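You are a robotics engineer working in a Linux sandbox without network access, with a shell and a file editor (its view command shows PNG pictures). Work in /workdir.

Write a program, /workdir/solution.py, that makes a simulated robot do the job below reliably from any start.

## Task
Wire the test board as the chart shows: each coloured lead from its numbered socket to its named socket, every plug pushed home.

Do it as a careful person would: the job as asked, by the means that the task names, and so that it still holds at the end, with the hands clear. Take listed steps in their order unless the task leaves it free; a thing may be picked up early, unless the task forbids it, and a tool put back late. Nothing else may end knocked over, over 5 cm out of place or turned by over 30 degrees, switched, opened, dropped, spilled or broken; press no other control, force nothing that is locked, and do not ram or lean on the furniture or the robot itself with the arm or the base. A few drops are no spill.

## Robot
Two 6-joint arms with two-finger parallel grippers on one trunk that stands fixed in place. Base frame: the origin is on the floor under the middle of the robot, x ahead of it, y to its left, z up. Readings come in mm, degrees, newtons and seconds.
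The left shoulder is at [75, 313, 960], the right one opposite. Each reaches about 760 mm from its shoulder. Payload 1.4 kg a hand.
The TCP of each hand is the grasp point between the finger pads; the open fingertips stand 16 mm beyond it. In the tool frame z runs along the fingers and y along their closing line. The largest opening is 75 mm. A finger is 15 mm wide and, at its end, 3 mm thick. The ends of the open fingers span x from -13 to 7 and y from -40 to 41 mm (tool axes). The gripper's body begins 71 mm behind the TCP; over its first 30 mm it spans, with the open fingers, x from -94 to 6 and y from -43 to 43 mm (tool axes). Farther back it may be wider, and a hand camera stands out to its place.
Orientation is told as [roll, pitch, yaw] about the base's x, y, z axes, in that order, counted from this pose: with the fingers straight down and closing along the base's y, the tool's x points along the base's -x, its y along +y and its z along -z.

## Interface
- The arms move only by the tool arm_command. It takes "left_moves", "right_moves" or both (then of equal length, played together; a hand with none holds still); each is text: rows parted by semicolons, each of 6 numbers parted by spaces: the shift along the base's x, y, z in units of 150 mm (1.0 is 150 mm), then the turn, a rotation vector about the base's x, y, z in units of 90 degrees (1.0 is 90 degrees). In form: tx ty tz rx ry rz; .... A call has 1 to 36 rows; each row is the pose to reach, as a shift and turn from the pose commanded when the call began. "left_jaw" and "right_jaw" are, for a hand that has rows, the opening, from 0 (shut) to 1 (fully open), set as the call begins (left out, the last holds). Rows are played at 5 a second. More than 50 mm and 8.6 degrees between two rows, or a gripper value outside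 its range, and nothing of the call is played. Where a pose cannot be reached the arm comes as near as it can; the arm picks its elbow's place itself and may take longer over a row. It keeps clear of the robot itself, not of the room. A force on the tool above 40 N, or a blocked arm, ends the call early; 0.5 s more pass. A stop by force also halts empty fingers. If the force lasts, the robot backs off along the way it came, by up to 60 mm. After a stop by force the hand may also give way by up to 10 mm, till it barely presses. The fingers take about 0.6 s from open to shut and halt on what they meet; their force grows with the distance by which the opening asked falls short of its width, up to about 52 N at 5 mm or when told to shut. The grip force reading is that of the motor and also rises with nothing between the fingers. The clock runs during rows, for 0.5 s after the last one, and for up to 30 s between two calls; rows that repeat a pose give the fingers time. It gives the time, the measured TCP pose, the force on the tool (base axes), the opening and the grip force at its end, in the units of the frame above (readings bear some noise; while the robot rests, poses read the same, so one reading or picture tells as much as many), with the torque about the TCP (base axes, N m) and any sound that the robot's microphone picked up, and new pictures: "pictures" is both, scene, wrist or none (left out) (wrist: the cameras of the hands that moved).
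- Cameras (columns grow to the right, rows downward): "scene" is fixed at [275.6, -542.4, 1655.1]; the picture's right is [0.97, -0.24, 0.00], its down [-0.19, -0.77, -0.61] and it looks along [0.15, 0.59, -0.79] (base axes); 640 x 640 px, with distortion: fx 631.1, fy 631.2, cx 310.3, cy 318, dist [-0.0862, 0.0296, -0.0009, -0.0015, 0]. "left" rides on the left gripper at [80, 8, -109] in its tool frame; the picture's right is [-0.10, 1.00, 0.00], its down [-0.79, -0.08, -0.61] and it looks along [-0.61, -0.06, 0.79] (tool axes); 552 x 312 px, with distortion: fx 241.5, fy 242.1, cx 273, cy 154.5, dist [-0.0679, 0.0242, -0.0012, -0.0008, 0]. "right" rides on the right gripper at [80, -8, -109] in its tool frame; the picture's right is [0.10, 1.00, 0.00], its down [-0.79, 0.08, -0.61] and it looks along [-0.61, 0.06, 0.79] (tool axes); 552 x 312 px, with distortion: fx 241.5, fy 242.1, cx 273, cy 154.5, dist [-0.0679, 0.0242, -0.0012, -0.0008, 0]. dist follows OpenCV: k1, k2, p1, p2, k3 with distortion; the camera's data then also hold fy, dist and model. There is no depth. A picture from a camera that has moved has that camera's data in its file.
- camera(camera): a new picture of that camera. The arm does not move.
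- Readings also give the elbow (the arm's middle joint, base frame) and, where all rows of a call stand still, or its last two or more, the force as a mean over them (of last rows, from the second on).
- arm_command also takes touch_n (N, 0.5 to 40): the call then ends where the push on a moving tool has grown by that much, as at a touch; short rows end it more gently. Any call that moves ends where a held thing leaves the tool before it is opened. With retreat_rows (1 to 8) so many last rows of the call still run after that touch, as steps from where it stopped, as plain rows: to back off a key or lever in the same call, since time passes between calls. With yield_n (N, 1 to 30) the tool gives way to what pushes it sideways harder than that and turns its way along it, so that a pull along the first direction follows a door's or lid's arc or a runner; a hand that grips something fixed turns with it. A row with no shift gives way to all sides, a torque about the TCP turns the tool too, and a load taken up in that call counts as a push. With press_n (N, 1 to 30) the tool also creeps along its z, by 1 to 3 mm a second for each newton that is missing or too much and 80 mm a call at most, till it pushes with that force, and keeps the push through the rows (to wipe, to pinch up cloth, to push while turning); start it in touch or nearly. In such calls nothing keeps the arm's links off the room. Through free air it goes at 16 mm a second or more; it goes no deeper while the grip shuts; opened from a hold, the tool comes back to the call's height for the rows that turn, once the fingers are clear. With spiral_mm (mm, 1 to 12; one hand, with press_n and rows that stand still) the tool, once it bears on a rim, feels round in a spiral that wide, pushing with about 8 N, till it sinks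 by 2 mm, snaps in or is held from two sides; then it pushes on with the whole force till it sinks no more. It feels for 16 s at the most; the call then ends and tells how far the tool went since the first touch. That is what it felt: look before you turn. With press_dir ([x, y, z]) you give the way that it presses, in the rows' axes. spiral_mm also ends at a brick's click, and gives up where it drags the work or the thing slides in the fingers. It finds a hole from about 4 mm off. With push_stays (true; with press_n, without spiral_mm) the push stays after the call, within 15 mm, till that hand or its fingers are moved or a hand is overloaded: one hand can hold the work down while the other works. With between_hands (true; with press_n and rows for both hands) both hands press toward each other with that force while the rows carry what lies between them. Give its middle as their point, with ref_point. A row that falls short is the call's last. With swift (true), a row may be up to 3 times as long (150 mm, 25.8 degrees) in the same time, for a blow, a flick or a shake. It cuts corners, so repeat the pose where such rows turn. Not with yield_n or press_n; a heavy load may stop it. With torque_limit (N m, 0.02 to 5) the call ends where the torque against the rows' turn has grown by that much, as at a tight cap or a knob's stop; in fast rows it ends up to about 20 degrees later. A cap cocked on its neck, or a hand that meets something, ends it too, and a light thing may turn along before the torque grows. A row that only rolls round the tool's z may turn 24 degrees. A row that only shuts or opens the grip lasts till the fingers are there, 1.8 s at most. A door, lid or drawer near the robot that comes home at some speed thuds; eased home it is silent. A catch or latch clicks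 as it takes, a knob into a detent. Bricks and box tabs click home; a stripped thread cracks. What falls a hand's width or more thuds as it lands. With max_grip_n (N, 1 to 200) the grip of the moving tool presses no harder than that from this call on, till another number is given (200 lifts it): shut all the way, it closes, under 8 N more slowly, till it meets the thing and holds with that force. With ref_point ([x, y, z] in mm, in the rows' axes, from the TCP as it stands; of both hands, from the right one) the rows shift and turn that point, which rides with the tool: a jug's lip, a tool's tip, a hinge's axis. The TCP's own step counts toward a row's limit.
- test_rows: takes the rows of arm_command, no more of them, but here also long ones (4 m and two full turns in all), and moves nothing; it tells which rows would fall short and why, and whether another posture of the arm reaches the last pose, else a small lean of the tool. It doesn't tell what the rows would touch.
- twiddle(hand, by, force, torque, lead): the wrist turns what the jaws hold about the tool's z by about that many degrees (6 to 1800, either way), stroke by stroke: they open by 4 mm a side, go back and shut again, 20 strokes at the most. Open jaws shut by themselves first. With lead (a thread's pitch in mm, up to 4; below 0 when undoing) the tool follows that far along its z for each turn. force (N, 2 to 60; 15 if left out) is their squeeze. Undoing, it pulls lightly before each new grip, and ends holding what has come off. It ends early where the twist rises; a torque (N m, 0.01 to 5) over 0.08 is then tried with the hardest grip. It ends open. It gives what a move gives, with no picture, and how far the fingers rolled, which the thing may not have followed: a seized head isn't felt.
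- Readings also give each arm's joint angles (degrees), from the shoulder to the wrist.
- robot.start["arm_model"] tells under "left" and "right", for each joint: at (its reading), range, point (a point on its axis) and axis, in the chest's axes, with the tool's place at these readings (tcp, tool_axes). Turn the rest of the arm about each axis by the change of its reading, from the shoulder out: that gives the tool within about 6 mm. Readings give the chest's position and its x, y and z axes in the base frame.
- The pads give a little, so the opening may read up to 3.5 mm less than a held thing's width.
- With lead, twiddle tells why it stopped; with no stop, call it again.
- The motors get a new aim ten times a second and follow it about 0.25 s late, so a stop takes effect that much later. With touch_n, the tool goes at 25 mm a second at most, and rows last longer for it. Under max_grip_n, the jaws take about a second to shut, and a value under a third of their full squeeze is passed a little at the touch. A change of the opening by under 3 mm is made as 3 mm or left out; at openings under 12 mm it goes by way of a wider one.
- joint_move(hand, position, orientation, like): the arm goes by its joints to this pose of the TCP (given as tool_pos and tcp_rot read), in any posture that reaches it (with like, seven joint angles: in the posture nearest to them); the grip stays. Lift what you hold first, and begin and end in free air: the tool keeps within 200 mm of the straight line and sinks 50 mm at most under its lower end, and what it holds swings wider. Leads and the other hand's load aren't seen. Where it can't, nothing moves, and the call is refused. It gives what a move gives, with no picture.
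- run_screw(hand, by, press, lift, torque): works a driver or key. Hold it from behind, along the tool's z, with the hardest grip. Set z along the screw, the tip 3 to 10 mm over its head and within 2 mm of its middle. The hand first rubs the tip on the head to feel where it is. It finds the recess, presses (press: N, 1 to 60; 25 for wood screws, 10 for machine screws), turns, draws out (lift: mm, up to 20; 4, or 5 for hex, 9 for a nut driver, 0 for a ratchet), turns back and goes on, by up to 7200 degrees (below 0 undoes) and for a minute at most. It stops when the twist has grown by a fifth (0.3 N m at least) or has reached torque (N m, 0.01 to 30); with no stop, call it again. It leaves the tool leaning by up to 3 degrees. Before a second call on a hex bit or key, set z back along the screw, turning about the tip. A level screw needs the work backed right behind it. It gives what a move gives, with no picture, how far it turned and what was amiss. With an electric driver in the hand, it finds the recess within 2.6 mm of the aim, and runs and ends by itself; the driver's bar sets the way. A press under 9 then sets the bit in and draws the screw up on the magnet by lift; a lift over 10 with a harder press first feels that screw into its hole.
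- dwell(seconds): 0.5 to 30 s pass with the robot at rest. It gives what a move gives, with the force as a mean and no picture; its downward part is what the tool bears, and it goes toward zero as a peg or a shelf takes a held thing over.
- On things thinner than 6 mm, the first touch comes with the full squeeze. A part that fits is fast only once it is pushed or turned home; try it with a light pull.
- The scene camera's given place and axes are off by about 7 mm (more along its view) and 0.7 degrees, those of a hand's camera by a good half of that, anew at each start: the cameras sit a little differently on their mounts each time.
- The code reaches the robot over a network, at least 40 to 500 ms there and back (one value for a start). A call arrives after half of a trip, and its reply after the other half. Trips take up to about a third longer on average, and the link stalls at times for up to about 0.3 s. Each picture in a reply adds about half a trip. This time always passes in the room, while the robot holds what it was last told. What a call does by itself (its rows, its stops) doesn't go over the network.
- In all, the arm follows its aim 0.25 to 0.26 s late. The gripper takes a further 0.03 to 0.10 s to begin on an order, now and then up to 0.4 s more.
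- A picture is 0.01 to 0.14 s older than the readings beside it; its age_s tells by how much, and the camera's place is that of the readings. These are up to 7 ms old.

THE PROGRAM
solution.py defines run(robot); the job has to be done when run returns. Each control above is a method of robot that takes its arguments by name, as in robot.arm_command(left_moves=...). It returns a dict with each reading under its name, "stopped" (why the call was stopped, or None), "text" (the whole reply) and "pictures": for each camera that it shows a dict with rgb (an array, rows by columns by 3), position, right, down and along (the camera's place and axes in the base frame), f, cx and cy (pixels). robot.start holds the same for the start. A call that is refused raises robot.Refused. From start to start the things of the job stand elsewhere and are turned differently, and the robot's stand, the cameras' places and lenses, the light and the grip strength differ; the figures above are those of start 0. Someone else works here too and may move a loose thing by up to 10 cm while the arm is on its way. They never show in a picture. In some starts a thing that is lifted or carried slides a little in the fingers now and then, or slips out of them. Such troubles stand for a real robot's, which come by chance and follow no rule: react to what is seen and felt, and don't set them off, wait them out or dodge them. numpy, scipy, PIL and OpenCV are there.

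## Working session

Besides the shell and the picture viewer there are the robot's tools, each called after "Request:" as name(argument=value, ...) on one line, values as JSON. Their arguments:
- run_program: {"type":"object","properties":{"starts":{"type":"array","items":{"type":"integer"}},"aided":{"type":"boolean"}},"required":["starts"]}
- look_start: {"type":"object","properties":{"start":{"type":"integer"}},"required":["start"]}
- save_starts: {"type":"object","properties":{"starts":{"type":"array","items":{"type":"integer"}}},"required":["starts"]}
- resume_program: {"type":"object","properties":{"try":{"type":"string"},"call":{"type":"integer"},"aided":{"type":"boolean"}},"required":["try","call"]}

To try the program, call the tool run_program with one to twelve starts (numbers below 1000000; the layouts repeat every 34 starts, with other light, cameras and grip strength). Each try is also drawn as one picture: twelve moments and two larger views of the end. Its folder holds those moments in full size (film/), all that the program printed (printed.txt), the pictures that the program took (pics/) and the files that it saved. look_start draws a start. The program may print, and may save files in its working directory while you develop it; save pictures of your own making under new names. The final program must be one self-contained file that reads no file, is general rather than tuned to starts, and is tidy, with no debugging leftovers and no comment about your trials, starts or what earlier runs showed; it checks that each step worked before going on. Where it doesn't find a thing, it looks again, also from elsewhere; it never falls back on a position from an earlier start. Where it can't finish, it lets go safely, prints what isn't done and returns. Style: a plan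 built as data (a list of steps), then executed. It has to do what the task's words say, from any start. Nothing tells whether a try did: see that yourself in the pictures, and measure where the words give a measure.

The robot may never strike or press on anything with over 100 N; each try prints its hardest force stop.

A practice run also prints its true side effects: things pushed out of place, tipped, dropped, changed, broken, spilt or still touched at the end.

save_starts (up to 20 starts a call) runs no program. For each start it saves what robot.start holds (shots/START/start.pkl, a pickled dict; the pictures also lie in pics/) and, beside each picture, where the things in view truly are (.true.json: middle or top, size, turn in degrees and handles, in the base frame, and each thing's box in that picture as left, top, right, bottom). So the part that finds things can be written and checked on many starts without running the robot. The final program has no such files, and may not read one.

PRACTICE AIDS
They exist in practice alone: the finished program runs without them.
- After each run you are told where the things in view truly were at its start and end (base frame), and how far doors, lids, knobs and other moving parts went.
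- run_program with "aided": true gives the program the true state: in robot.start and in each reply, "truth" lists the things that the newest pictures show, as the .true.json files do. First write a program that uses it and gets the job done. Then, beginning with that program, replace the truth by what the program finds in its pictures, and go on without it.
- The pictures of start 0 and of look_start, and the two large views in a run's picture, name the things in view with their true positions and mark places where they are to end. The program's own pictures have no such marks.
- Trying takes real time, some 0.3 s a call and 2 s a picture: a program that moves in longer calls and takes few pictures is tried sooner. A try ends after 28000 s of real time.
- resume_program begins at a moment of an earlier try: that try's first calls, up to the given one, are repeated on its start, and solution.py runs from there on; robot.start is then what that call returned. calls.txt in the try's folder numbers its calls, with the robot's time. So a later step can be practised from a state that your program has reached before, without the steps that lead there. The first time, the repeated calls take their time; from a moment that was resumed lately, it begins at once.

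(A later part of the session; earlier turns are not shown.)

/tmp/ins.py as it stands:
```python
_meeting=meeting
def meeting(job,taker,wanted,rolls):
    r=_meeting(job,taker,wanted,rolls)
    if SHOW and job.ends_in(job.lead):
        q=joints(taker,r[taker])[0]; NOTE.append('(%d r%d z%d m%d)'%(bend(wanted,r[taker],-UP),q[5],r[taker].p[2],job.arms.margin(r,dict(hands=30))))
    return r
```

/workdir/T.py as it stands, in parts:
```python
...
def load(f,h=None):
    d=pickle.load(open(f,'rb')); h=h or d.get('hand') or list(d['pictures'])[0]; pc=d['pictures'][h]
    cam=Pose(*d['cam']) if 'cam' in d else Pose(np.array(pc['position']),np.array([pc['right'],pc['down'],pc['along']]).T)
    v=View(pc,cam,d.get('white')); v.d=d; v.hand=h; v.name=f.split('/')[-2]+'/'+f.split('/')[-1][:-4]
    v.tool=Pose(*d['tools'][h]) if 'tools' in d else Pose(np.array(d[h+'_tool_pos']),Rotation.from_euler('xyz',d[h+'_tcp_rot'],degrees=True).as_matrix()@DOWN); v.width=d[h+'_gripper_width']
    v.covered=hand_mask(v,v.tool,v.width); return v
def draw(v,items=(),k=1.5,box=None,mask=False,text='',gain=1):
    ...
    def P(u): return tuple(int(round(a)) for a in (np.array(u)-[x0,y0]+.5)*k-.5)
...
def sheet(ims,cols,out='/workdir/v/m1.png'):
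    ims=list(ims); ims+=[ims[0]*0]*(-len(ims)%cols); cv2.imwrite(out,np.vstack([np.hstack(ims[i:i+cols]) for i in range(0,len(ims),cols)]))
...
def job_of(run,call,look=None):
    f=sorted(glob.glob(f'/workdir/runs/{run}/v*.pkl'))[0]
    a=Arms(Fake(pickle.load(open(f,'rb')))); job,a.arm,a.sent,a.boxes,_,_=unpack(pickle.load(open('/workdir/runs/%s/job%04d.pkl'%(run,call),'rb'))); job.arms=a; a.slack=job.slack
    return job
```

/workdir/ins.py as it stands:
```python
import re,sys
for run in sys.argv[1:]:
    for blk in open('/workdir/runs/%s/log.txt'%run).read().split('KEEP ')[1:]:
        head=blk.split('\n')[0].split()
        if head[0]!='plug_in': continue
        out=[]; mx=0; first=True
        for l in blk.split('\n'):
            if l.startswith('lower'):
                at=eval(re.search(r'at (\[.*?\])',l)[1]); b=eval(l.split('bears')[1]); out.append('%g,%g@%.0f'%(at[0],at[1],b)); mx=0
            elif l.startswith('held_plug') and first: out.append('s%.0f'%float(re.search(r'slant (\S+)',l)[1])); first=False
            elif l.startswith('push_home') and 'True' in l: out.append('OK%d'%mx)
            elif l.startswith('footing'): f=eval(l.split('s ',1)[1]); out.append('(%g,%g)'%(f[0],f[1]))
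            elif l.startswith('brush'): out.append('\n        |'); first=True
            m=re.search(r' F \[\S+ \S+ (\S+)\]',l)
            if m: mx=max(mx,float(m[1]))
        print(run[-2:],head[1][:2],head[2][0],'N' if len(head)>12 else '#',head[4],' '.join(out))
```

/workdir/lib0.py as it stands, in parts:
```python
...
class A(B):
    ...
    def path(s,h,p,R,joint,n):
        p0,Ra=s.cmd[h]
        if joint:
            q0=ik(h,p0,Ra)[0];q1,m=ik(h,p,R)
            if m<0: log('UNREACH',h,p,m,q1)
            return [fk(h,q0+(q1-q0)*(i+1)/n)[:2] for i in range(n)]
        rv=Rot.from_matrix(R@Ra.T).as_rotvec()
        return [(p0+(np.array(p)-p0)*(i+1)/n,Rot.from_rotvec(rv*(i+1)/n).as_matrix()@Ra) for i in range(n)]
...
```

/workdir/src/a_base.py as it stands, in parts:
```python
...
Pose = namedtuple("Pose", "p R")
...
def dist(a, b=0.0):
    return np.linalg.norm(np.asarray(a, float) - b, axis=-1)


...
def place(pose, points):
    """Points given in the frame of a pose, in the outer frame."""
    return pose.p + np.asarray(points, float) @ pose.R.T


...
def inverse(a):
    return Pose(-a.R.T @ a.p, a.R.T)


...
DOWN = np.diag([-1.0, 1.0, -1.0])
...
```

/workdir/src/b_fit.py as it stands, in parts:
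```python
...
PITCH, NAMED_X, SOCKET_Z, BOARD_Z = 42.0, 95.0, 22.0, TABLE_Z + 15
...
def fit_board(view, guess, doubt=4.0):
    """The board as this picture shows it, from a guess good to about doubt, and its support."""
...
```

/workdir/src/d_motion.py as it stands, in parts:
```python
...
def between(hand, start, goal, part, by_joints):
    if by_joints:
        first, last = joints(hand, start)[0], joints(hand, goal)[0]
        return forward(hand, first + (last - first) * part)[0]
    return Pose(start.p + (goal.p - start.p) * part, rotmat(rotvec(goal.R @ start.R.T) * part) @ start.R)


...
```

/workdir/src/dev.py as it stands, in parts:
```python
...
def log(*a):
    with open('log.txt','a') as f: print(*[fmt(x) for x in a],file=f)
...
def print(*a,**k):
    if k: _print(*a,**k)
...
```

```bash
cd /workdir; cat src/dev.py; cat build.sh S K; cat T.py; ls runs | tail -12
```

```text
# ---- development hooks (not in the final file)
import pickle, time
def fmt(x):
    if isinstance(x,Pose): return str(np.round(x.p,1).tolist())+str(np.round(np.degrees(rotvec(x.R)),1).tolist())
    if isinstance(x,np.ndarray): return np.round(x,1).tolist()
    if isinstance(x,(float,np.floating)): return round(float(x),2)
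    return x
def log(*a):
    with open('log.txt','a') as f: print(*[fmt(x) for x in a],file=f)
def rpy(R): return Rotation.from_matrix(R@DOWN).as_euler('xyz',degrees=True)
_play,_look=Arms.play,Arms.look
_n=[0]
def play(s,paths,opening=None,**o):
    ok=_play(s,paths,opening,**o); r=s.readings
    for h in paths:
        log('  mv',h[0],'t',r['t'],s.pose(h).p,rpy(s.pose(h).R),'err',s.pose(h).p-paths[h][-1].p,'F',r.get(h+'_mean force',r[h+'_contact_force']),'w',s.width(h),(r['stopped'] or '')[:90],[l[:150] for l in r['text'].split('\n') if not l.startswith(('left_','right_','t:','chest')) and 'joints allow' not in l and 'stopped' not in l] or '')
    r.pop('left_mean force',None); r.pop('right_mean force',None)
    return ok
def look(s,h):
    v=_look(s,h); _n[0]+=1; v.n=_n[0]
    pickle.dump(dict(s.readings,hand=h,white=v.white,cam=tuple(v.pose),tools={k:tuple(s.pose(k)) for k in HANDS}),open('v%03d.pkl'%_n[0],'wb'))
    log('  look',h[0],_n[0],[(t['name'],t['centre'],t['yaw'],t['tilt']) for t in s.readings.get('truth',[]) if 'plug' in t['name'] and t['centre'][2]>765 and abs(t['centre'][2]-788.4)>1] or '')
    return v
Arms.play,Arms.look=play,look
def spy(name,show):
    f=globals()[name]
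    def g(*a,**k):
        t=time.process_time(); r=f(*a,**k); log(name,'%.1fs'%(time.process_time()-t),*show(r,*a)); return r
    globals()[name]=g
spy('seek_board',lambda r,*a:r)
spy('calibrate',lambda r,arms,s:(r,s[-1].hand,arms.arm[s[-1].hand].offset,arms.arm[s[-1].hand].mount.p,'res',np.array([dist(compose(compose(arms.arm[x.hand].true(x.read),arms.arm[x.hand].mount),x.board).p,r.p) for x in s])))
def restore(robot,f):
    b,arm,sent=pickle.load(open('/workdir/runs/'+f,'rb')); a=Arms(robot)
    for h in HANDS:
        vars(a.arm[h]).update(arm[h]); a.arm[h].mount=Pose(*arm[h]['mount']); a.arm[h].seen_mount=Pose(*arm[h]['seen_mount']); a.sent[h]=Pose(*sent[h])
    return a,Pose(*b)
def store(a,b,f='state.pkl'):
    pickle.dump((tuple(b),{h:vars(a.arm[h])|{k:tuple(getattr(a.arm[h],k)) for k in ('mount','seen_mount')} for h in HANDS},{h:tuple(a.sent[h]) for h in HANDS}),open(f,'wb'))
def tru(v,colour):
    return [(t['centre'],t['yaw'],t['tilt']) for t in getattr(v,'truth',[]) if t['name']==colour+' plug']
def desc(p): return (place(p,PLUG_MIDDLE),'wide',round(wrap(heading(p.R[:,0]),180)),'lean',round(np.degrees(np.arccos(-p.R[2,2]))))
spy('hanging_plug',lambda r,view,colour,middle,half:('exp',middle)+((r.support,place(r.pose,PLUG_MIDDLE)) if r else ('NONE',)))
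spy('plug_from',lambda r,v,p:desc(r))
spy('plug_near',lambda r,v,g,*a:(r.support,'d',r.pose.p-g.p,'turn',angle_of(r.pose.R@g.R.T))+desc(r.pose) if r else ('NONE',))
spy('plan_pick',lambda r,job,hand,plugs,part:(hand,part)+((r[0].p,r[1:]) if r else ('NONE',)))
spy('meeting',lambda r,job,taker,*a:sum([(h,r[h].p,rpy(r[h].R),job.arms.arm[h].room(r[h])) for h in HANDS],())+('margin',job.arms.margin(r,dict(hands=40))))
spy('lying_plugs',lambda r,v,c,*a:(c,[(int(p.support),place(p.pose,PLUG_MIDDLE).round().tolist(),round(heading(p.pose.R[:,2]))) for p in r]))
spy('held_plug',lambda r,v,tool,*a:(r.support,r.pose.p,'slant',slant_of(r.pose),'lean',np.degrees(np.arccos(-(tool.R@r.pose.R)[2,2])),'centre',place(compose(tool,r.pose),[0,0,-11.5])))
spy('read_chart',lambda r,*a:(r[0],np.isnan(r[1][...,0]).sum()))
def pack(x):
    if isinstance(x,Pose): return ('Pose',x.p,x.R)
    if isinstance(x,Socket): return ('Socket',*x)
    if isinstance(x,Lead): return ('Lead',x.colour,pack(x.numbered),pack(x.named))
    if isinstance(x,(View,Arm,Job)): return (type(x).__name__,{k:pack(v) for k,v in vars(x).items() if k not in('arms','failures')})
    if isinstance(x,dict): return {k:pack(v) for k,v in x.items()}
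    if isinstance(x,(list,set,tuple)): return (type(x).__name__,[pack(v) for v in x])
    return x
def unpack(x):
    if isinstance(x,dict): return {k:unpack(v) for k,v in x.items()}
    if not isinstance(x,tuple): return x
    if x[0] in('Pose','Socket','Lead'): return globals()[x[0]](*[unpack(v) for v in x[1:]])
    if x[0] in('list','set','tuple'): return dict(list=list,set=set,tuple=tuple)[x[0]](unpack(v) for v in x[1])
    o=object.__new__(globals()[x[0]]); vars(o).update(unpack(x[1])); return o
_calls=[0]
class Counted:
    def __init__(s,r): s.r=r; s.start=r.start; s.Refused=r.Refused
    def __getattr__(s,k):
        def f(**a): _calls[0]+=1; return getattr(s.r,k)(**a)
        return f
def keep(job,name=''):
    a=job.arms; log('KEEP',name,'call',_calls[0],'real',time.strftime('%H:%M:%S'),'t',a.readings['t'],job.grips)
    job.adrift=a.adrift; pickle.dump(pack([job,a.arm,a.sent,a.boxes,_calls[0],_n[0]]),open('job%04d.pkl'%_calls[0],'wb'))
def again(robot,run,call):
    a=Arms(Counted(robot)); job,a.arm,a.sent,a.boxes,_calls[0],_n[0]=unpack(pickle.load(open('/workdir/runs/%s/job%04d.pkl'%(run,call),'rb'))); job.arms=a; a.slack=job.slack; a.adrift=getattr(job,"adrift",set()); job.failures=defaultdict(list); job.proud=getattr(job,"proud",set())
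    return job
spy('lower',lambda r,job,hand,board,point,*h:('at',point-mouth(min((Socket(a,b) for a in (0,1) for b in range(8)),key=lambda s:dist(mouth(s),point))),'bears',r[0]))
spy('footing',lambda r,*a:(r-mouth(min((Socket(a,b) for a in (0,1) for b in range(8)),key=lambda s:dist(mouth(s),r))),))
spy('push_home',lambda r,*a:(r is None,r))
def guarded(f):
    def run(robot):
        try: f(robot)
        except Enough: pass
        except Exception as e:
            import traceback; log('FAILED',traceback.format_exc()[-700:])
    return run
class Enough(Exception): pass
_fails=[0]; MAXFAIL=3
_print=print
def print(*a,**k):
    if k: _print(*a,**k)
def stepped(name):
    f=globals()[name]
    def g(job,step):
        lead=step.lead; keep(job,'%s %s %s'%(name,lead.colour,step.hand))
        if _fails[0]>=MAXFAIL: raise Enough()
        try: return f(job,step)
        except Failed as e:
            _fails[0]+=1
            import traceback; log('STEPFAIL',name,lead.colour,e,[x.name for x in traceback.extract_tb(e.__traceback__)[1:]]); raise
    globals()[name]=g
for n in 'pick_up give_to_helper catch plug_in take_from_helper pull_out press_again'.split(): stepped(n)
spy('seen_in',lambda r,v,b,c,s:(c,tuple(s),r and r[1]))
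spy('gapes',lambda r,v,b,s:(tuple(s),r) if r else ('[]',))
spy('heights_seen',lambda r,job:([np.round(v,1).tolist() for v in r.values()],))
spy('inspect',lambda r,job:(r,[(l.colour,len(job.ends_in(l))) for l in job.leads],'t',job.arms.readings['t'],time.strftime('%H:%M:%S')))
spy('put_down',lambda r,job,h:(h,))
spy('brush',lambda r,*a:())
spy('fit_board',lambda r,v,g,*a:(r[1],'d',r[0].p-g.p) if a==(2.0,) else ('[]',))
_run=run
_execute=execute
def execute(job,plan):
    log('PLAN',[(s.lead.colour[:2],s.hand[0],round(slant_of(s.hold))) for s in plan if s.action is plug_in])
    _execute(job,plan); keep(job,'end'); log('END',[(l.colour[:2],len(job.ends_in(l))) for l in job.leads],'t',job.arms.readings['t'])
def resume(robot,run,call):
    job=again(robot,run,call); a=job.arms; kept=dict(a.sent),job.holds,{h:a.arm[h].hanging for h in HANDS}
    job.holds={}
    for h in HANDS: a.sent[h]=a.arm[h].command(HOME[h]); a.arm[h].hanging=np.zeros(3)
    plan=make_plan(job); a.sent,job.holds=kept[:2]
    for h in HANDS: a.arm[h].hanging=kept[2][h]
    for _ in range(3):
        execute(job,plan)
        if inspect(job): break
run=guarded(lambda robot:_run(Counted(robot)))
def which(robot):
    import glob,re
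    best=None
    for f in sorted(glob.glob('/workdir/runs/*/log.txt'))[-150:]:
        for l in open(f):
            if l.startswith('KEEP'):
                m=re.search(r'call (\d+) real \S+ t (\S+)',l)
                if m and abs(float(m[2])-robot.start['t'])<0.6:
                    run=f.split('/')[-2]; sent=unpack(pickle.load(open('/workdir/runs/%s/job%04d.pkl'%(run,int(m[1])),'rb')))[2]
                    d=sum(dist(sent[h].p,robot.start[h+'_tool_pos']) for h in HANDS)
                    if best is None or d<=best[0]: best=(d,run,int(m[1]))
    log('RESUME',best)
    return best[1:]
#!/bin/bash
# build.sh [experiment.py]: dev build; build.sh final: final build
cd /workdir
if [ "$1" = final ]; then cat src/[a-z]_*.py > solution.py; else cat src/[a-z]_*.py src/dev.py $1 > solution.py; fi
python3 -c "import solution"
#!/bin/bash
# S run [n]: step summary of a run
grep -E '^(KEEP|STEPFAIL|END|FAILED)' /workdir/runs/$1/log.txt | awk '/^KEEP/{ if($3!=c){printf "\n%s(%s):",$3,substr($4,1,1); c=$3}; printf " %s@%s",substr($2,1,4),$6; next} /^STEPFAIL/{gsub(/[][\047,]/,""); n=NF; printf "!%s<%s>",$n=="move"?$(n-1)".move":$n,substr($4" "$5" "$6" "$7,1,14); next} {print}' | cut -c1-${2:-420}
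#!/bin/bash
# K run call [tail n] [regex] [width]: the log of the step that began at that call
awk -v c=$2 '/^KEEP/{on=($6==c)} on' /workdir/runs/$1/log.txt | grep -v '\[\]$' | grep -vE '^ *(~|\^|File|Traceback|raise|$)' | grep -E "${4:-.}" | tail -n ${3:-30} | sed -E 's/\.0([],) ])/\1/g; s/, / /g; s/ plug.//g; s/[()\x27]//g; s/^ +//; s/ +$//; s/ [0-9.]+s / /; s/ t [0-9.]+ / /' | cut -c1-${5:-170}
# offline helpers
import glob,pickle,time,sys,os
exec(''.join(open(f).read() for f in sorted(glob.glob('/workdir/src/[a-z]_*.py'))))
np.set_printoptions(precision=1,suppress=True,linewidth=170)
def rpy(R): return Rotation.from_matrix(R@DOWN).as_euler('xyz',degrees=True)
def load(f,h=None):
    d=pickle.load(open(f,'rb')); h=h or d.get('hand') or list(d['pictures'])[0]; pc=d['pictures'][h]
    cam=Pose(*d['cam']) if 'cam' in d else Pose(np.array(pc['position']),np.array([pc['right'],pc['down'],pc['along']]).T)
    v=View(pc,cam,d.get('white')); v.d=d; v.hand=h; v.name=f.split('/')[-2]+'/'+f.split('/')[-1][:-4]
    v.tool=Pose(*d['tools'][h]) if 'tools' in d else Pose(np.array(d[h+'_tool_pos']),Rotation.from_euler('xyz',d[h+'_tcp_rot'],degrees=True).as_matrix()@DOWN); v.width=d[h+'_gripper_width']
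    v.covered=hand_mask(v,v.tool,v.width); return v
def draw(v,items=(),k=1.5,box=None,mask=False,text='',gain=1):
    im=np.clip(v.rgb[...,::-1]*gain,0,255).astype(np.uint8)
    x0,y0,x1,y1=box or (0,0,552,312)
    im=cv2.copyMakeBorder(im,200,200,200,200,0)[y0+200:y1+200,x0+200:x1+200]
    im=cv2.resize(im,None,fx=k,fy=k,interpolation=cv2.INTER_CUBIC)
    def P(u): return tuple(int(round(a)) for a in (np.array(u)-[x0,y0]+.5)*k-.5)
    if mask:
        for c in cv2.findContours(v.covered,cv2.RETR_LIST,cv2.CHAIN_APPROX_SIMPLE)[0]: cv2.polylines(im,[np.array([P(u[0]) for u in c])],True,(0,255,255))
    for it in items:
        if isinstance(it,tuple) and len(it)==2 and callable(it[0]):
            m,ps=it; e=m((ps.R.T@(v.pose.p-ps.p))[None]); pts=e.points[0] if e.points.ndim==3 else e.points
            for u in v.pixels(place(ps,pts[e.weight[0]>.2])): cv2.circle(im,P(u),1,(255,0,255) if m is board_model else (0,255,0),-1)
        else:
            for u in v.pixels(np.atleast_2d(it)): cv2.circle(im,P(u),3,(255,255,0),1)
    im=np.ascontiguousarray(im[::-1,::-1]); cv2.putText(im,v.name+' '+text,(2,12),0,.42,(255,0,255),1); return im
def sheet(ims,cols,out='/workdir/v/m1.png'):
    ims=list(ims); ims+=[ims[0]*0]*(-len(ims)%cols); cv2.imwrite(out,np.vstack([np.hstack(ims[i:i+cols]) for i in range(0,len(ims),cols)]))
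def board_of(run): return Pose(*pickle.load(open(f'runs/{run}/state.pkl','rb'))[0])
def whites(run):
    W={}
    for h,n in(('left',6),('right',12)):
        v=load(f'runs/{run}/v{n-2:03d}.pkl'); W[h]=np.median(label_white(v,fit_board(v,board_of(run),6)[0]),0)
    return W
def whites(run):
    b=board_of(run); V=[load(f'runs/{run}/v{n:03d}.pkl') for n in (3,4,5,6,9,10,11,12)]
    return {h:np.median(np.concatenate([label_white(v,fit_board(v,b,6)[0]) for v in V if v.hand==h]),0) for h in HANDS}
exec(open('/workdir/src/dev.py').read().split('def pack(x)')[1].join(['def pack(x)','']).split('_calls=')[0])
class Fake:
    def __init__(s,d): s.start=d
def job_of(run,call,look=None):
    f=sorted(glob.glob(f'/workdir/runs/{run}/v*.pkl'))[0]
    a=Arms(Fake(pickle.load(open(f,'rb')))); job,a.arm,a.sent,a.boxes,_,_=unpack(pickle.load(open('/workdir/runs/%s/job%04d.pkl'%(run,call),'rb'))); job.arms=a; a.slack=job.slack
    return job
041_start1
041_start14
041_start30
041_start4
042_start1
042_start19
042_start4
042_start6
043_start1021
043_start1026
043_start1039
043_start1047
```

```bash
cd /workdir; cp -r src bak/src_043; ls runs/043_start1026 | grep -v -E '^(v|job)[0-9]' ; ls runs/043_start1026/film; ./S 043_start1047 600; head -c 1500 runs/043_start1026/calls.txt
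```

```text
calls.txt
film
film.png
log.txt
pics
printed.txt
solution.py
00_0s.png
01_60s.png
02_139s.png
03_215s.png
04_343s.png
05_535s.png
06_818s.png
07_1010s.png
08_1250s.png
09_1542s.png
10_2008s.png
11_2372s.png

orange(l): pick@44 give@60 take@72 catc@86 plug@101 take@153 plug@173
green(l): pick@200 give@220 take@234 catc@246 plug@260 take@287 plug@307
purple(l): pick@342!grip_lying<its plug was m> pick@360 give@378 take@390 catc@402 plug@415 take@473 plug@493
brown(l): pick@529 take@548 catc@560 plug@573 take@642 plug@662
yellow(r): pick@700 give@719 take@732 catc@744 plug@759 take@794 plug@811!plug_in<its plug did n> give@953 take@970 plug@989
red(l): pick@1029 take@1046 catc@1060 plug@1075 take@1116 plug@1133
blue(l): pick@1164 take@1200 catc@1214 plug@1228 take@1261 plug@1278!plug_in<its first plug> give@1287 take@1299 catc@1310 plug@1325 take@1371 plug@1391!plug_in<its first plug> give@1401 take@1413 catc@1426 plug@1449 take@1490 plug@1508!plug_in<its first plug> pick@1522 give@1568 take@1590 catc@1603!best<no pose with r> give@1657 take@1671 catc@1684!travel<a pose is out> give@1723
1 1.4 s arm_command
2 4.4 s arm_command
3 4.5 s camera
4 9.4 s arm_command
5 9.6 s camera
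6 12.1 s arm_command
7 12.3 s camera
8 15.7 s arm_command
9 15.8 s camera
10 19.8 s arm_command
11 20.0 s camera
12 23.4 s arm_command
13 23.5 s camera
14 28.1 s arm_command
15 31.4 s arm_command
16 31.6 s camera
17 36.9 s arm_command
18 37.0 s camera
19 40.4 s arm_command
20 40.5 s camera
21 45.0 s arm_command
22 45.1 s camera
23 49.8 s arm_command
24 49.9 s camera
25 54.5 s arm_command
26 54.6 s camera
27 59.7 s arm_command
28 63.2 s arm_command
29 63.3 s camera
30 67.2 s arm_command
31 69.5 s arm_command
32 69.7 s camera
33 73.5 s arm_command
34 73.6 s camera
35 77.4 s arm_command
36 77.5 s camera
37 80.5 s arm_command
38 82.8 s arm_command
39 83.0 s camera
40 86.6 s arm_command
41 86.9 s camera
42 90.7 s arm_command
43 90.9 s camera
44 94.0 s arm_command
45 107.6 s arm_command
46 110.1 s arm_command
47 110.2 s camera
48 112.1 s arm_command
49 113.2 s arm_command
50 116.7 s arm_command
51 116.8 s camera
52 118.8 s arm_command
53 118.9 s camera
54 120.3 s arm_command
55 122.0 s arm_command
56 123.2 s arm_command
57 126.3 s arm_command
58 127.9 s arm_command
59 131.0 s arm_command
60 135.4 s arm_command
61 138.7 s arm_command
62 138.9 s camera
63 140.3 s arm_command
64 147.3 s arm_command
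65 151.5 s arm_command
66 151.7 s camera
67 151.9 s camera
68 154.1 s arm_command
69 154.2 s camera
70 156.0 s arm_command
71 157.3 s arm_command
72 159.9 s arm_command
73 161.6 s arm_command
74 163.1 
```

View /workdir/runs/043_start1026/film.png

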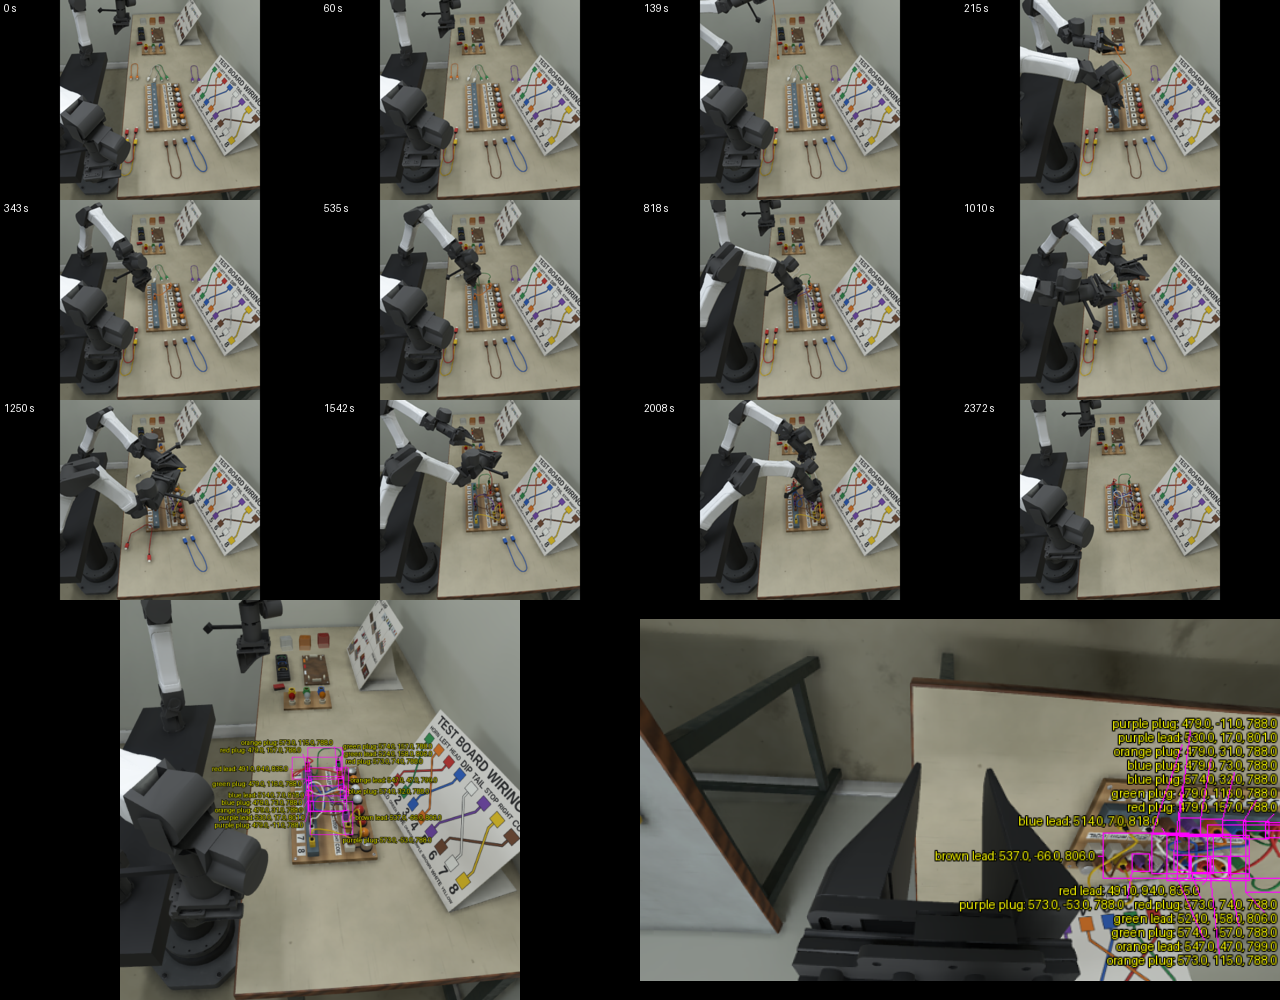

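```bash
cd /workdir; ./K 043_start1047 1278 14; ./K 043_start1047 1603 24 'mv|plug_from|STEP' 150 | tail -12; ./K 043_start1047 1684 10; grep -n pop runs/043_*/log.txt | cut -c1-200
```

```text
mv l [469.6 177.2 854.5] [0 -34.9 0.4] err [3.3 -0.1 1.3] F [-3.31 1.61 -0.09] w 15.4
mv l [469.4 177.3 854.5] [-0.1 -34.7 0.6] err [3.1 0 1.4] F [-3.18 1.66 0] w 14.9
look l 204
held_plug 32.24 [9.3 -0.5 28.1] slant 35.07 lean 1.33 centre [477.8 177.1 837.6]
fit_board 202.13 d [-0.4 0 -0.5]
fit_board 202.13 d [-0.4 0 -0.5]
gapes True 3 True
STEPFAILin blue its firsthas come out again [plug_in]
mv r [282.1 -429.1 1001.8] [0.1 -0.2 -0.1] err [2.1 0.9 1.8] F [-1.78 1.16 -1.08] w 34.1
mv r [282 -429.1 1001.8] [0.1 -0.2 -0.1] err [2 0.9 1.8] F [0.48 -0.21 0.6] w 34.1
mv l [468.3 176.4 911.6] [0.1 -34.2 0.5] err [2 -0.9 -1.6] F [-0.3 0.6 0.4] w 14.9
mv l [467.6 178.5 998.8] [-55.9 25.2 28.9] err [1.3 1.2 -1.2] F [0.03 -0.61 1.17] w 14.9
mv l [467.1 177.8 1258.1] [-79.6 -0.1 32.7] err [0.8 0.5 -1.9] F [-0.74 -0.3 -2.26] w 14.9  [heard: pop]
mv l [470.3 176.8 1260.3] [-79.8 -0.3 33.1] err [4 -0.5 0.3] F [-4.37 -1.64 -3.53] w 14.9
mv r [266.7 -49.8 1053.1] [-88.8 -17.5 92.9] err [2.2 1.2 1.1] F [0.59 2.85 -0.31] w 74.9
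mv r [306.6 -19.5 1021.7] [-2.2 -75.1 12.9] err [0.9 0.7 0.9] F [-0.06 3.46 0.84] w 74.9
mv r [407.3 -78.5 1065.9] [0.3 -75.4 43.6] err [2.8 -0.1 0.9] F [-0.94 -0.6 -1.39] w 74.9
plug_from [429.6 -40.4 1054.3] wide -62 lean 89
mv r [407.3 -78.5 1066] [0.2 -75.5 43.7] err [2.8 -0.1 1] F [-0.52 -0.2 -0.7] w 74.9
mv r [372.9 -110.7 1080.2] [0.1 -75.5 43.8] err [3.1 1.3 2.3] F [2.1 2.3 2] w 74.9
mv l [420.6 20.4 1319.9] [95.3 -14.6 -69.3] err [0.6 0.4 -0.1] F [-0.9 4.45 -2.12] w 15.1
mv r [372.9 -110.9 1080] [0.1 -75.5 43.8] err [3.1 1.2 2.1] F [1.63 1.91 0.56] w 74.9
mv r [405.9 -105.5 1031.9] [-0.2 -74.9 84.9] err [2.2 0.6 0.7] F [-3.72 1.9 -1.17] w 74.9
STEPFAIL catch blue no pose with room enough was found [catch find_hanging face_hanging best]
mv r [405.4 -105.3 1031.9] [-0.4 -74.9 85.3] err [1.7 0.8 0.7] F [-3.74 1.29 -1.3] w 34.3
mv r [281 -427.6 1001.8] [-0.1 -0.6 0.3] err [1 2.4 1.8] F [-2.79 1.43 -2.06] w 34.3
mv r [418.8 -41.7 1067.5] [20.5 -19.8 17] err [3.9 -0.7 1.1] F [6.24 0.27 3.9] w 40.1
mv r [418.7 -41.6 1067.1] [20.3 -19.8 17] err [3.8 -0.6 0.7] F [3.01 -0.93 1.76] w 2.6  [the right forearm leant on something up to 5 N]
mv r [418.8 -42.5 1067.2] [20.3 -19.8 16.9] err [3.9 -1.5 0.8] F [3.68 1.1 2.36] w 39.6
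mv r [409.5 -54.9 1093.5] [20.2 -19.9 16.7] err [2.4 3.1 -8.3] F [-0.5 -0.5 -3.2] w 39.6  [right hand out of reach approached as far as the arm can: row 3 row 3: joint 4 
STEPFAIL catch blue a pose is out of reach [catch hang_lead travel travel]
mv r [409.3 -55.1 1094.4] [20.1 -20 16.9] err [-0.2 -0.3 0.9] F [-2.24 -0.67 -2.68] w 33.6
mv r [405.5 -61.5 1077.1] [20.2 -19.6 16.6] err [-0.9 -0.3 0.3] F [5.7 3 4.6] w 33.6
mv r [401.7 -69 1060.4] [20.2 -19.6 16.6] err [-1.5 -1.5 0.4] F [5.7 2.2 2.6] w 33.6
mv r [277 -430.8 1001.7] [0.3 -0.2 -0.1] err [-3 -0.8 1.7] F [-0.28 0.2 1.57] w 33.6
mv r [280.6 -429.9 999.8] [0.2 0.4 0.2] err [0.6 0.1 -0.2] F [-0.5 0.16 1.29] w 33.6
runs/043_start1047/log.txt:1132:  mv r t 1372.6 [281.8, -429.3, 1001.2] [-0.1, -0.4, -0.5] err [1.8, 0.7, 1.2] F [-2.9, 2.4, -2.0] w 28.8  ['heard: pop']
runs/043_start1047/log.txt:1784:  mv l t 2149.4 [467.1, 177.8, 1258.1] [-79.6, -0.1, 32.7] err [0.8, 0.5, -1.9] F [-0.74, -0.3, -2.26] w 14.9  ['heard: pop']
runs/043_start1047/log.txt:1940:  mv l t 2338.3 [467.9, 175.9, 1257.3] [-79.9, 0.3, 33.1] err [0.8, -1.4, -2.7] F [3.23, 0.52, 1.54] w 14.9  ['heard: pop']
```

```bash
cd /workdir; cat > sweep.py <<'E'
from T import *
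import re,ast
from collections import defaultdict
parts={'cam':(92,0,-120,16),'tip':(-2,0,10,8),'palm':(-70,0,-82,35),'wrist':(-44,0,-166,42)}
ZT=float(os.environ.get('ZT',940))
for run in sys.argv[1:]:
    job=job_of(run,int(sorted(glob.glob(f'runs/{run}/job*.pkl'))[0][-8:-4])); inv=inverse(job.board)
    last={}; tab=defaultdict(list); step=None;k=0
    for l in open(f'runs/{run}/log.txt'):
        if l.startswith('KEEP'):
            w=l.split(); step=w[1][:4]+('2' if step and w[1][:4] in('take','plug') and second else ''); plugh=w[3][0] if w[1]!='end' else 'l'; col=w[2]
            if w[1] in('pick_up','end'): second=False
            snapped=False; first=True
        m=re.match(r'  mv (\w) t (\S+) (\[.*?\]) (\[.*?\])',l)
        if not m: continue
        h=m[1]; P=Pose(np.array(eval(m[3])),Rotation.from_euler('xyz',eval(m[4]),degrees=True).as_matrix()@DOWN)
        if h in last and step and dist(P.p,last[h].p)>28:
            for n,b in parts.items():
                pts=np.array([place(inv,place(between(h,last[h],P,t,False),b[:3])) for t in np.linspace(0,1,40)])
                ins=(pts[:,0]>-70)&(pts[:,0]<160)&(abs(pts[:,1])<200)&(pts[:,2]-b[3]+BOARD_Z<ZT)
                d=(dist(np.diff(pts[:,:2],axis=0))*ins[1:]).sum()
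                if d>25: tab[step,'plugger' if h==plugh else 'helper',n,'after' if snapped else ''].append((int(d),int(pts[ins,2].min()-b[3]+BOARD_Z)))
        if 'snap' in l: snapped=True; second=True
        last[h]=P
    print(run)
    for k,v in sorted(tab.items()): print('  ',*k,len(v),' '.join('%d@%d'%x for x in sorted(v)[::-1][:7]))
E
python3 sweep.py 043_start1026 043_start1021
```

```text
043_start1026
   end helper palm  1 73@927
   end helper tip  2 102@840 67@861
   end plugger tip  8 158@866 148@866 133@875 123@875 114@860 114@860 86@866
   pick helper cam  3 91@835 88@856 32@864
   pick helper palm  4 220@916 145@921 83@889 39@892
   pick helper tip  2 235@829 140@842
   pick plugger palm  3 197@923 196@918 145@893
   pick plugger tip  4 205@845 192@842 118@840 30@854
   plug helper cam  1 39@935
   plug helper tip  9 102@930 81@931 60@934 55@934 51@934 46@934 33@937
   plug plugger palm after 8 46@867 43@869 42@869 41@861 40@871 40@867 40@863
   plug plugger tip  10 41@839 41@837 38@838 36@839 33@839 31@841 30@839
   plug plugger tip after 8 51@780 46@782 46@782 44@784 42@774 41@780 40@778
   plug2 plugger cam  4 143@876 116@890 92@894 49@919
   plug2 plugger palm after 8 47@869 41@873 41@861 40@870 39@875 39@867 38@871
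   plug2 plugger tip  8 69@840 69@838 66@839 63@839 57@839 55@839 54@840
   plug2 plugger tip after 8 49@782 43@786 43@774 42@788 41@784 41@780 40@789
   take2 plugger palm  3 38@925 31@925 26@929
   take2 plugger tip  8 196@847 196@846 147@844 145@838 106@845 105@844 61@839
043_start1021
   catc helper cam  1 51@889
   end helper tip  4 132@858 123@873 123@873 121@858
   end plugger tip  2 192@861 119@861
   pick helper palm  3 101@911 67@893 56@890
   pick helper tip  2 57@845 39@863
   pick plugger cam  1 162@910
   pick plugger palm  8 262@898 96@891 92@887 85@921 74@893 70@888 56@892
   pick plugger tip  4 234@848 214@840 151@850 91@840
   plug helper cam  2 43@902 37@883
   plug helper tip  7 54@934 51@932 31@935 30@937 30@936 28@936 26@922
   plug plugger cam  5 56@881 45@883 36@882 28@884 26@882
   plug plugger palm after 8 44@869 43@872 43@869 42@868 42@867 40@871 39@866
   plug plugger tip  3 43@839 35@840 26@840
   plug plugger tip after 8 47@781 46@785 46@782 45@782 44@781 42@784 40@779
   plug2 plugger cam  5 92@887 87@915 53@912 40@923 31@921
   plug2 plugger palm  1 29@887
   plug2 plugger palm after 8 41@878 40@872 40@870 38@867 37@867 35@871 33@868
   plug2 plugger tip  9 73@838 65@841 64@840 64@840 64@840 61@840 54@839
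   plug2 plugger tip after 8 46@791 45@784 45@780 42@785 41@784 41@782 38@780
   take2 helper tip  1 26@922
   take2 plugger tip  8 261@849 226@847 174@846 130@845 95@848 94@844 56@844
```

```bash
cd /workdir; grep -h ^PLAN runs/04[23]*/log.txt | sed -E "s/[(),']//g" | cut -c1-200; python3 ins.py 043_start1021 043_start1026 043_start1039 043_start1047 | cut -c1-260
```

```text
PLAN [or l 35 or l 35 gr l 35 gr l 35 pu l 35 pu l 35 br r 35 br r 35 ye r 35 ye r 35 re l 35 re l 35 bl l 35 bl l 35 wh l 35 wh l 35]
PLAN [or l 35 or l 35 gr l 35 gr l 35 pu l 35 pu l 35 br r 35 br r 35 ye r 35 ye r 30 re l 35 re l 35 bl l 35 bl l 35 wh r 35 wh r 30]
PLAN [or l 35 or l 20 gr l 35 gr l 20 pu l 35 pu l 20 br l 35 br l 20 ye l 35 ye l 20 re l 35 re l 20 bl l 35 bl l 20 wh l 35 wh l 20]
PLAN [or l 35 or l 35 gr l 35 gr l 35 pu r 35 pu r 35 br r 35 br r 35 ye r 35 ye r 35 re l 35 re l 35 bl l 35 bl l 35 wh r 35 wh r 35]
PLAN [or l 35 or l 35 gr l 35 gr l 35 pu l 35 pu l 35 br r 35 br r 35 ye r 35 ye r 35 re l 35 re l 35 bl l 35 bl l 35 wh l 35 wh l 35]
PLAN [or l 35 or l 35 gr l 35 gr l 35 pu r 35 pu r 35 br r 35 br r 35 ye r 35 ye r 35 re l 35 re l 35 bl l 35 bl l 35 wh r 35 wh r 35]
PLAN [or l 35 or l 35 gr l 35 gr l 35 pu l 35 pu l 35 br r 35 br r 35 ye r 35 ye r 30 re l 35 re l 35 bl l 35 bl l 35 wh r 35 wh r 30]
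PLAN [or l 35 or l 35 gr l 35 gr l 35 pu l 35 pu l 35 br l 35 br l 35 ye r 35 ye r 35 re l 35 re l 35 bl l 35 bl l 35 wh l 35 wh l 35]
21 or l N 117 s35 -1.5,0@-5 OK15
21 or l # 161 s33 -1.5,0@1 (5,0.4) -6.7,-0.4@-2 OK11
21 gr l N 250 s34 -1.5,0@-4 OK13
21 gr l # 293 s33 -1.5,0@4 (11.7,-0.8) -8.8,0.8@4 (3.8,2.4) -10.6,-1@4 (1,1) -12.8,-2@2 (-3.2,-1.6) -13,-0.6@3 (-2.6,-1) 
        | s33 -7.9,-0.1@4 (3.7,0.2) -13,-0.7@4 OK16
21 pu l N 443 s34 -1.5,0@-4 (3.1,1.4) -4.8,-1.4@-6 OK13
21 pu l # 502 s37 -1.5,0@-2 (3.8,-0.1) -5.5,0.1@-7 OK14
21 br r N 601 s34 -1.5,0@-9 OK10
21 br r # 648 s32 -1.5,0@-5 (3.4,4.3) -5.1,-4.3@-6 OK15
21 ye r N 741 s35 -1.5,0@-8 OK14
21 ye r # 787 s33 -1.5,0@-6 OK18
21 re l N 857 s35 -1.5,0@-4 (1.5,-0.9) -3.5,0.9@-4 (-1,0.2) -5.7,0.7@-7 OK14
21 re l # 927 s33 -1.5,0@-1 (3.2,-0.6) -5,0.6@-4 OK10
21 bl l N 1008 s36 -1.5,0@-4 (4,-1.2) -5.7,1.2@-9 OK10
21 bl l # 1069 s35 -1.5,0@1 (6.5,-1.6) -8.3,1.6@-6 OK14
21 wh l N 1165 s34 -1.5,0@-6 (2.7,-1.7) -4.5,1.7@-10 (4,-2.6) -9.9,4.4@-7 (7.5,6.6) -12.9,-2.6@-6 (-11.4,-4.2) -4.8,1.5@-6 (0.6,-2) 
        | s34 -6.7,3.3@-10 (4.4,-1.9) -13,5.2@-9 (-6.8,5.5) -9.8,-0.3@-9 (-1.5,-5) -10.6,4.7@-12 (2.3,-1.4) 
        | s35 -13,6.4@-7 (-10.5,3.7) -7.2,2.8@-7 (-4.3,1.4) -5.2,1.5@-7 OK18
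21 wh l # 1390 s34 -1.5,0@-7 (13.4,-3.8) -8.8,3.8@-4 (1.8,2.1) -6.7,2@-3 (2.2,-0.5) -10.2,2.4@-4 (0.1,0.4) -12.5,2.1@-5 OK13
26 or l N 100 s36 -1.5,0@-6 OK12
26 or l # 145 s34 -1.5,0@-2 (5.2,1.1) -6.9,-1.1@-6 OK14
26 gr l N 240 s37 -1.5,0@-7 OK14
26 gr l # 285 s34 -1.5,0@-0 (5.3,-0.9) -7.1,0.9@-4 OK13
26 pu r N 400 s35 -1.5,0@-9 OK11
26 pu r # 449 s32 -1.5,0@-3 (3.8,-1.3) -5.5,1.3@-3 OK12
26 br r N 541 s35 -1.5,0@-6 OK12
26 br r # 587 s34 -1.5,0@-0 (3.3,-1) -5,1@-2 OK12
26 ye r N 676 s34 -1.5,0@-7 OK13
26 ye r # 721 s40 -1.5,0@-5 (-1.7,-0.7) 0.7,0.7@-5 (0.6,-0.5) 2.8,1.8@-4 (2.1,0.6) -3,1.2@-7 OK19
26 re l N 828 s37 -1.5,0@-8 (-1.6,-1.4) 0.6,1.4@-9 (0.3,0.9) 2.7,0.5@-8 (1.3,0.1) -0,0.4@-7 (0,-0.2) -3.7,0.5@-7 OK13
26 re l # 927 s33 -1.5,0@-2 (2.6,0.1) -4.3,-0.1@-8 OK15
26 bl l N 1025 s33 -1.5,0@-9 OK12
26 bl l # 1073 s33 -1.5,0@-3 (8.5,-2.2) -8.8,2.2@-7 OK15
26 wh r N 1156 s35 -1.5,0@-17 (-5.7,1) 3.9,-1@-15 (-3.4,-0.6) 7.6,-0.3@-18 7.6,-0.3@-19 7.6,-0.3@-19
26 wh r N 1354 s33 -1.5,0@-8 OK12
26 wh r # 1399 s37 -1.5,0@-5 OK15
39 or l N 100 s33 -1.5,0@-5 (-2.7,1) 1,-1@-3 (2.7,0) -3.3,-0.9@-6 OK13
39 or l # 168 s35 -1.5,0@-1 (3.8,2.1) -5.5,-2.1@-5 OK12
39 gr l N 265 s34 -1.5,0@-8 OK13
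39 gr l # 311 s34 -1.5,0@1 (4.7,2) -6.4,-2@-2 OK14
39 pu l N 402 s34 -1.5,0@-4 (2.3,0.6) -4.1,-0.6@-10 OK14
39 pu l # 463 s34 -1.5,0@-4 (3.1,-1) -4.8,1@-7 OK14
39 br r N 556 s34 -1.5,0@-8 OK14
39 br r # 604 s32 -1.5,0@-3 (3.7,-1.6) -5.5,1.6@-3 OK14
39 ye r N 695 s33 -1.5,0@-6 (2.6,-0.5) -4.4,0.5@-8 OK14
39 ye r # 755 s27 -1.5,0@-7 OK15
39 re l N 821 s35 -1.5,0@-6 OK15
39 re l # 867 s35 -1.5,0@-1 (3.8,0.8) -5.6,-0.8@-3 OK12
39 bl l N 964 s35 -1.5,0@-4 (1.3,-0.3) -3.8,0.3@-6 OK12
39 bl l # 1019 s36 -1.5,0@-8 OK12
39 wh r N 1090 s34 -1.5,0@-12 (0.3,1.4) -3.6,-1.4@-11 (-2.1,-0.7) 1.1,-0.7@-10 (-1.4,-1.5) 5,0.9@-7 (2.6,-0.6) 7.5,1.6@-7 (5.5,0.4) 
        | s35 -0.5,1.3@-10 OK13
39 wh r # 1216 s29 -1.5,0@-7 OK12
47 or l N 101 s34 -1.5,0@-4 (-0.9,1.7) 0.4,-1.7@-3 (3.6,1) -3.1,-2.2@-7 OK13
47 or l # 173 s34 -1.5,0@-7 OK18
47 gr l N 260 s34 -1.5,0@-5 OK15
47 gr l # 307 s36 -1.5,0@-4 (-4.9,2.1) 3.2,-2.1@-6 OK14
47 pu l N 415 s36 -1.5,0@-6 (-2.8,4.1) 1,-4.1@-9 (0.8,2.9) -1,-5.8@-11 OK11
47 pu l # 493 s34 -1.5,0@-1 (1.1,2.9) -3.1,-2.9@-4 OK12
47 br l N 573 s31 -1.5,0@0 -1.5,0@-3 (-2.2,4.8) 0.5,-4.8@-9 OK13
47 br l # 662 s34 -1.5,0@-2 (3.2,1.6) -4.9,-1.6@-7 OK13
47 ye r N 759 s37 -1.5,0@-13 OK10
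47 ye r # 811 s35 -1.5,0@2 (30.8,1.6) -8.8,-1.6@3 (22.7,-0.5) -12.3,-1.1@4 (17.9,-2.7) -13,0.8@5 (17.5,0.5) -13,0@-8 -13,0@-7 -13,0@-7
47 ye r # 989 s37 -1.5,0@-6 (-0,-0.9) -3.7,0.9@-7 OK13
47 re l N 1075 s35 -1.5,0@-4 (2.7,0.1) -4.4,-0.1@-7 OK13
47 re l # 1133 s32 -1.5,0@2 (5.9,0.5) -7.7,-0.5@0 OK13
47 bl l N 1228 s36 -1.5,0@-10 OK14
47 bl l # 1278 s35
47 bl l N 1325 s35 -1.5,0@-5 (4.6,0.8) -6.3,-0.8@-10 OK14
47 bl l # 1391 s35
47 bl l N 1449 s33 -1.5,0@-4 (6.4,-5.9) -8.2,5.9@-7 OK14
47 bl l # 1508 s34
```

```bash
cd /workdir; cat > touches.py <<'E'
# collects the touch views of runs: (file, run, call, colour, socket, outcome)
from T import *
import re
def touches(run):
    out=[];call=None;pend=None
    for l in open(f'runs/{run}/log.txt'):
        if l.startswith('KEEP'):
            w=l.split(); call=int(w[5]) if w[1]=='plug_in' else None; col=w[2]; low=False
        if call is None: continue
        if l.startswith('lower'): low=True
        elif l.startswith('  look'):
            n=int(l.split()[2]); pend=dict(f=f'runs/{run}/v{n:03d}.pkl',run=run,call=call,col=col,kind='touch' if low else 'hover',ok=None); out.append(pend); low=False
        elif l.startswith('push_home'): pend['ok']='True' in l
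    return out
RUNS=[os.path.basename(d) for d in sorted(glob.glob('runs/04[2-9]_*'))]
if __name__=='__main__':
    ims=[]
    for run,call in (('043_start1021',1165),('043_start1026',1156),('043_start1039',1090)):
        job=job_of(run,call); T=[t for t in touches(run) if t['call']==call]
        for t in T[:2]:
            v=load(t['f']); b,s=fit_board(v,job.board,2.0); print(run,t['kind'],int(s),b.p-job.board.p)
            ims.append(draw(v,[(board_model,b)],k=1.25,gain=1.2,text=str(int(s))))
    sheet(ims,2)
E
python3 touches.py
```

```text
043_start1021 hover -73 [ 1.   0.3 -2.9]
043_start1021 touch -65 [-1.7  1.1  0.3]
043_start1026 hover -88 [ 1.1 -0.1 -2.1]
043_start1026 touch -61 [-0.1  0.7 -3.9]
043_start1039 hover -80 [ 0.1 -0.1 -5.5]
043_start1039 touch -16 [-0.9 -0.1 -4.5]
```

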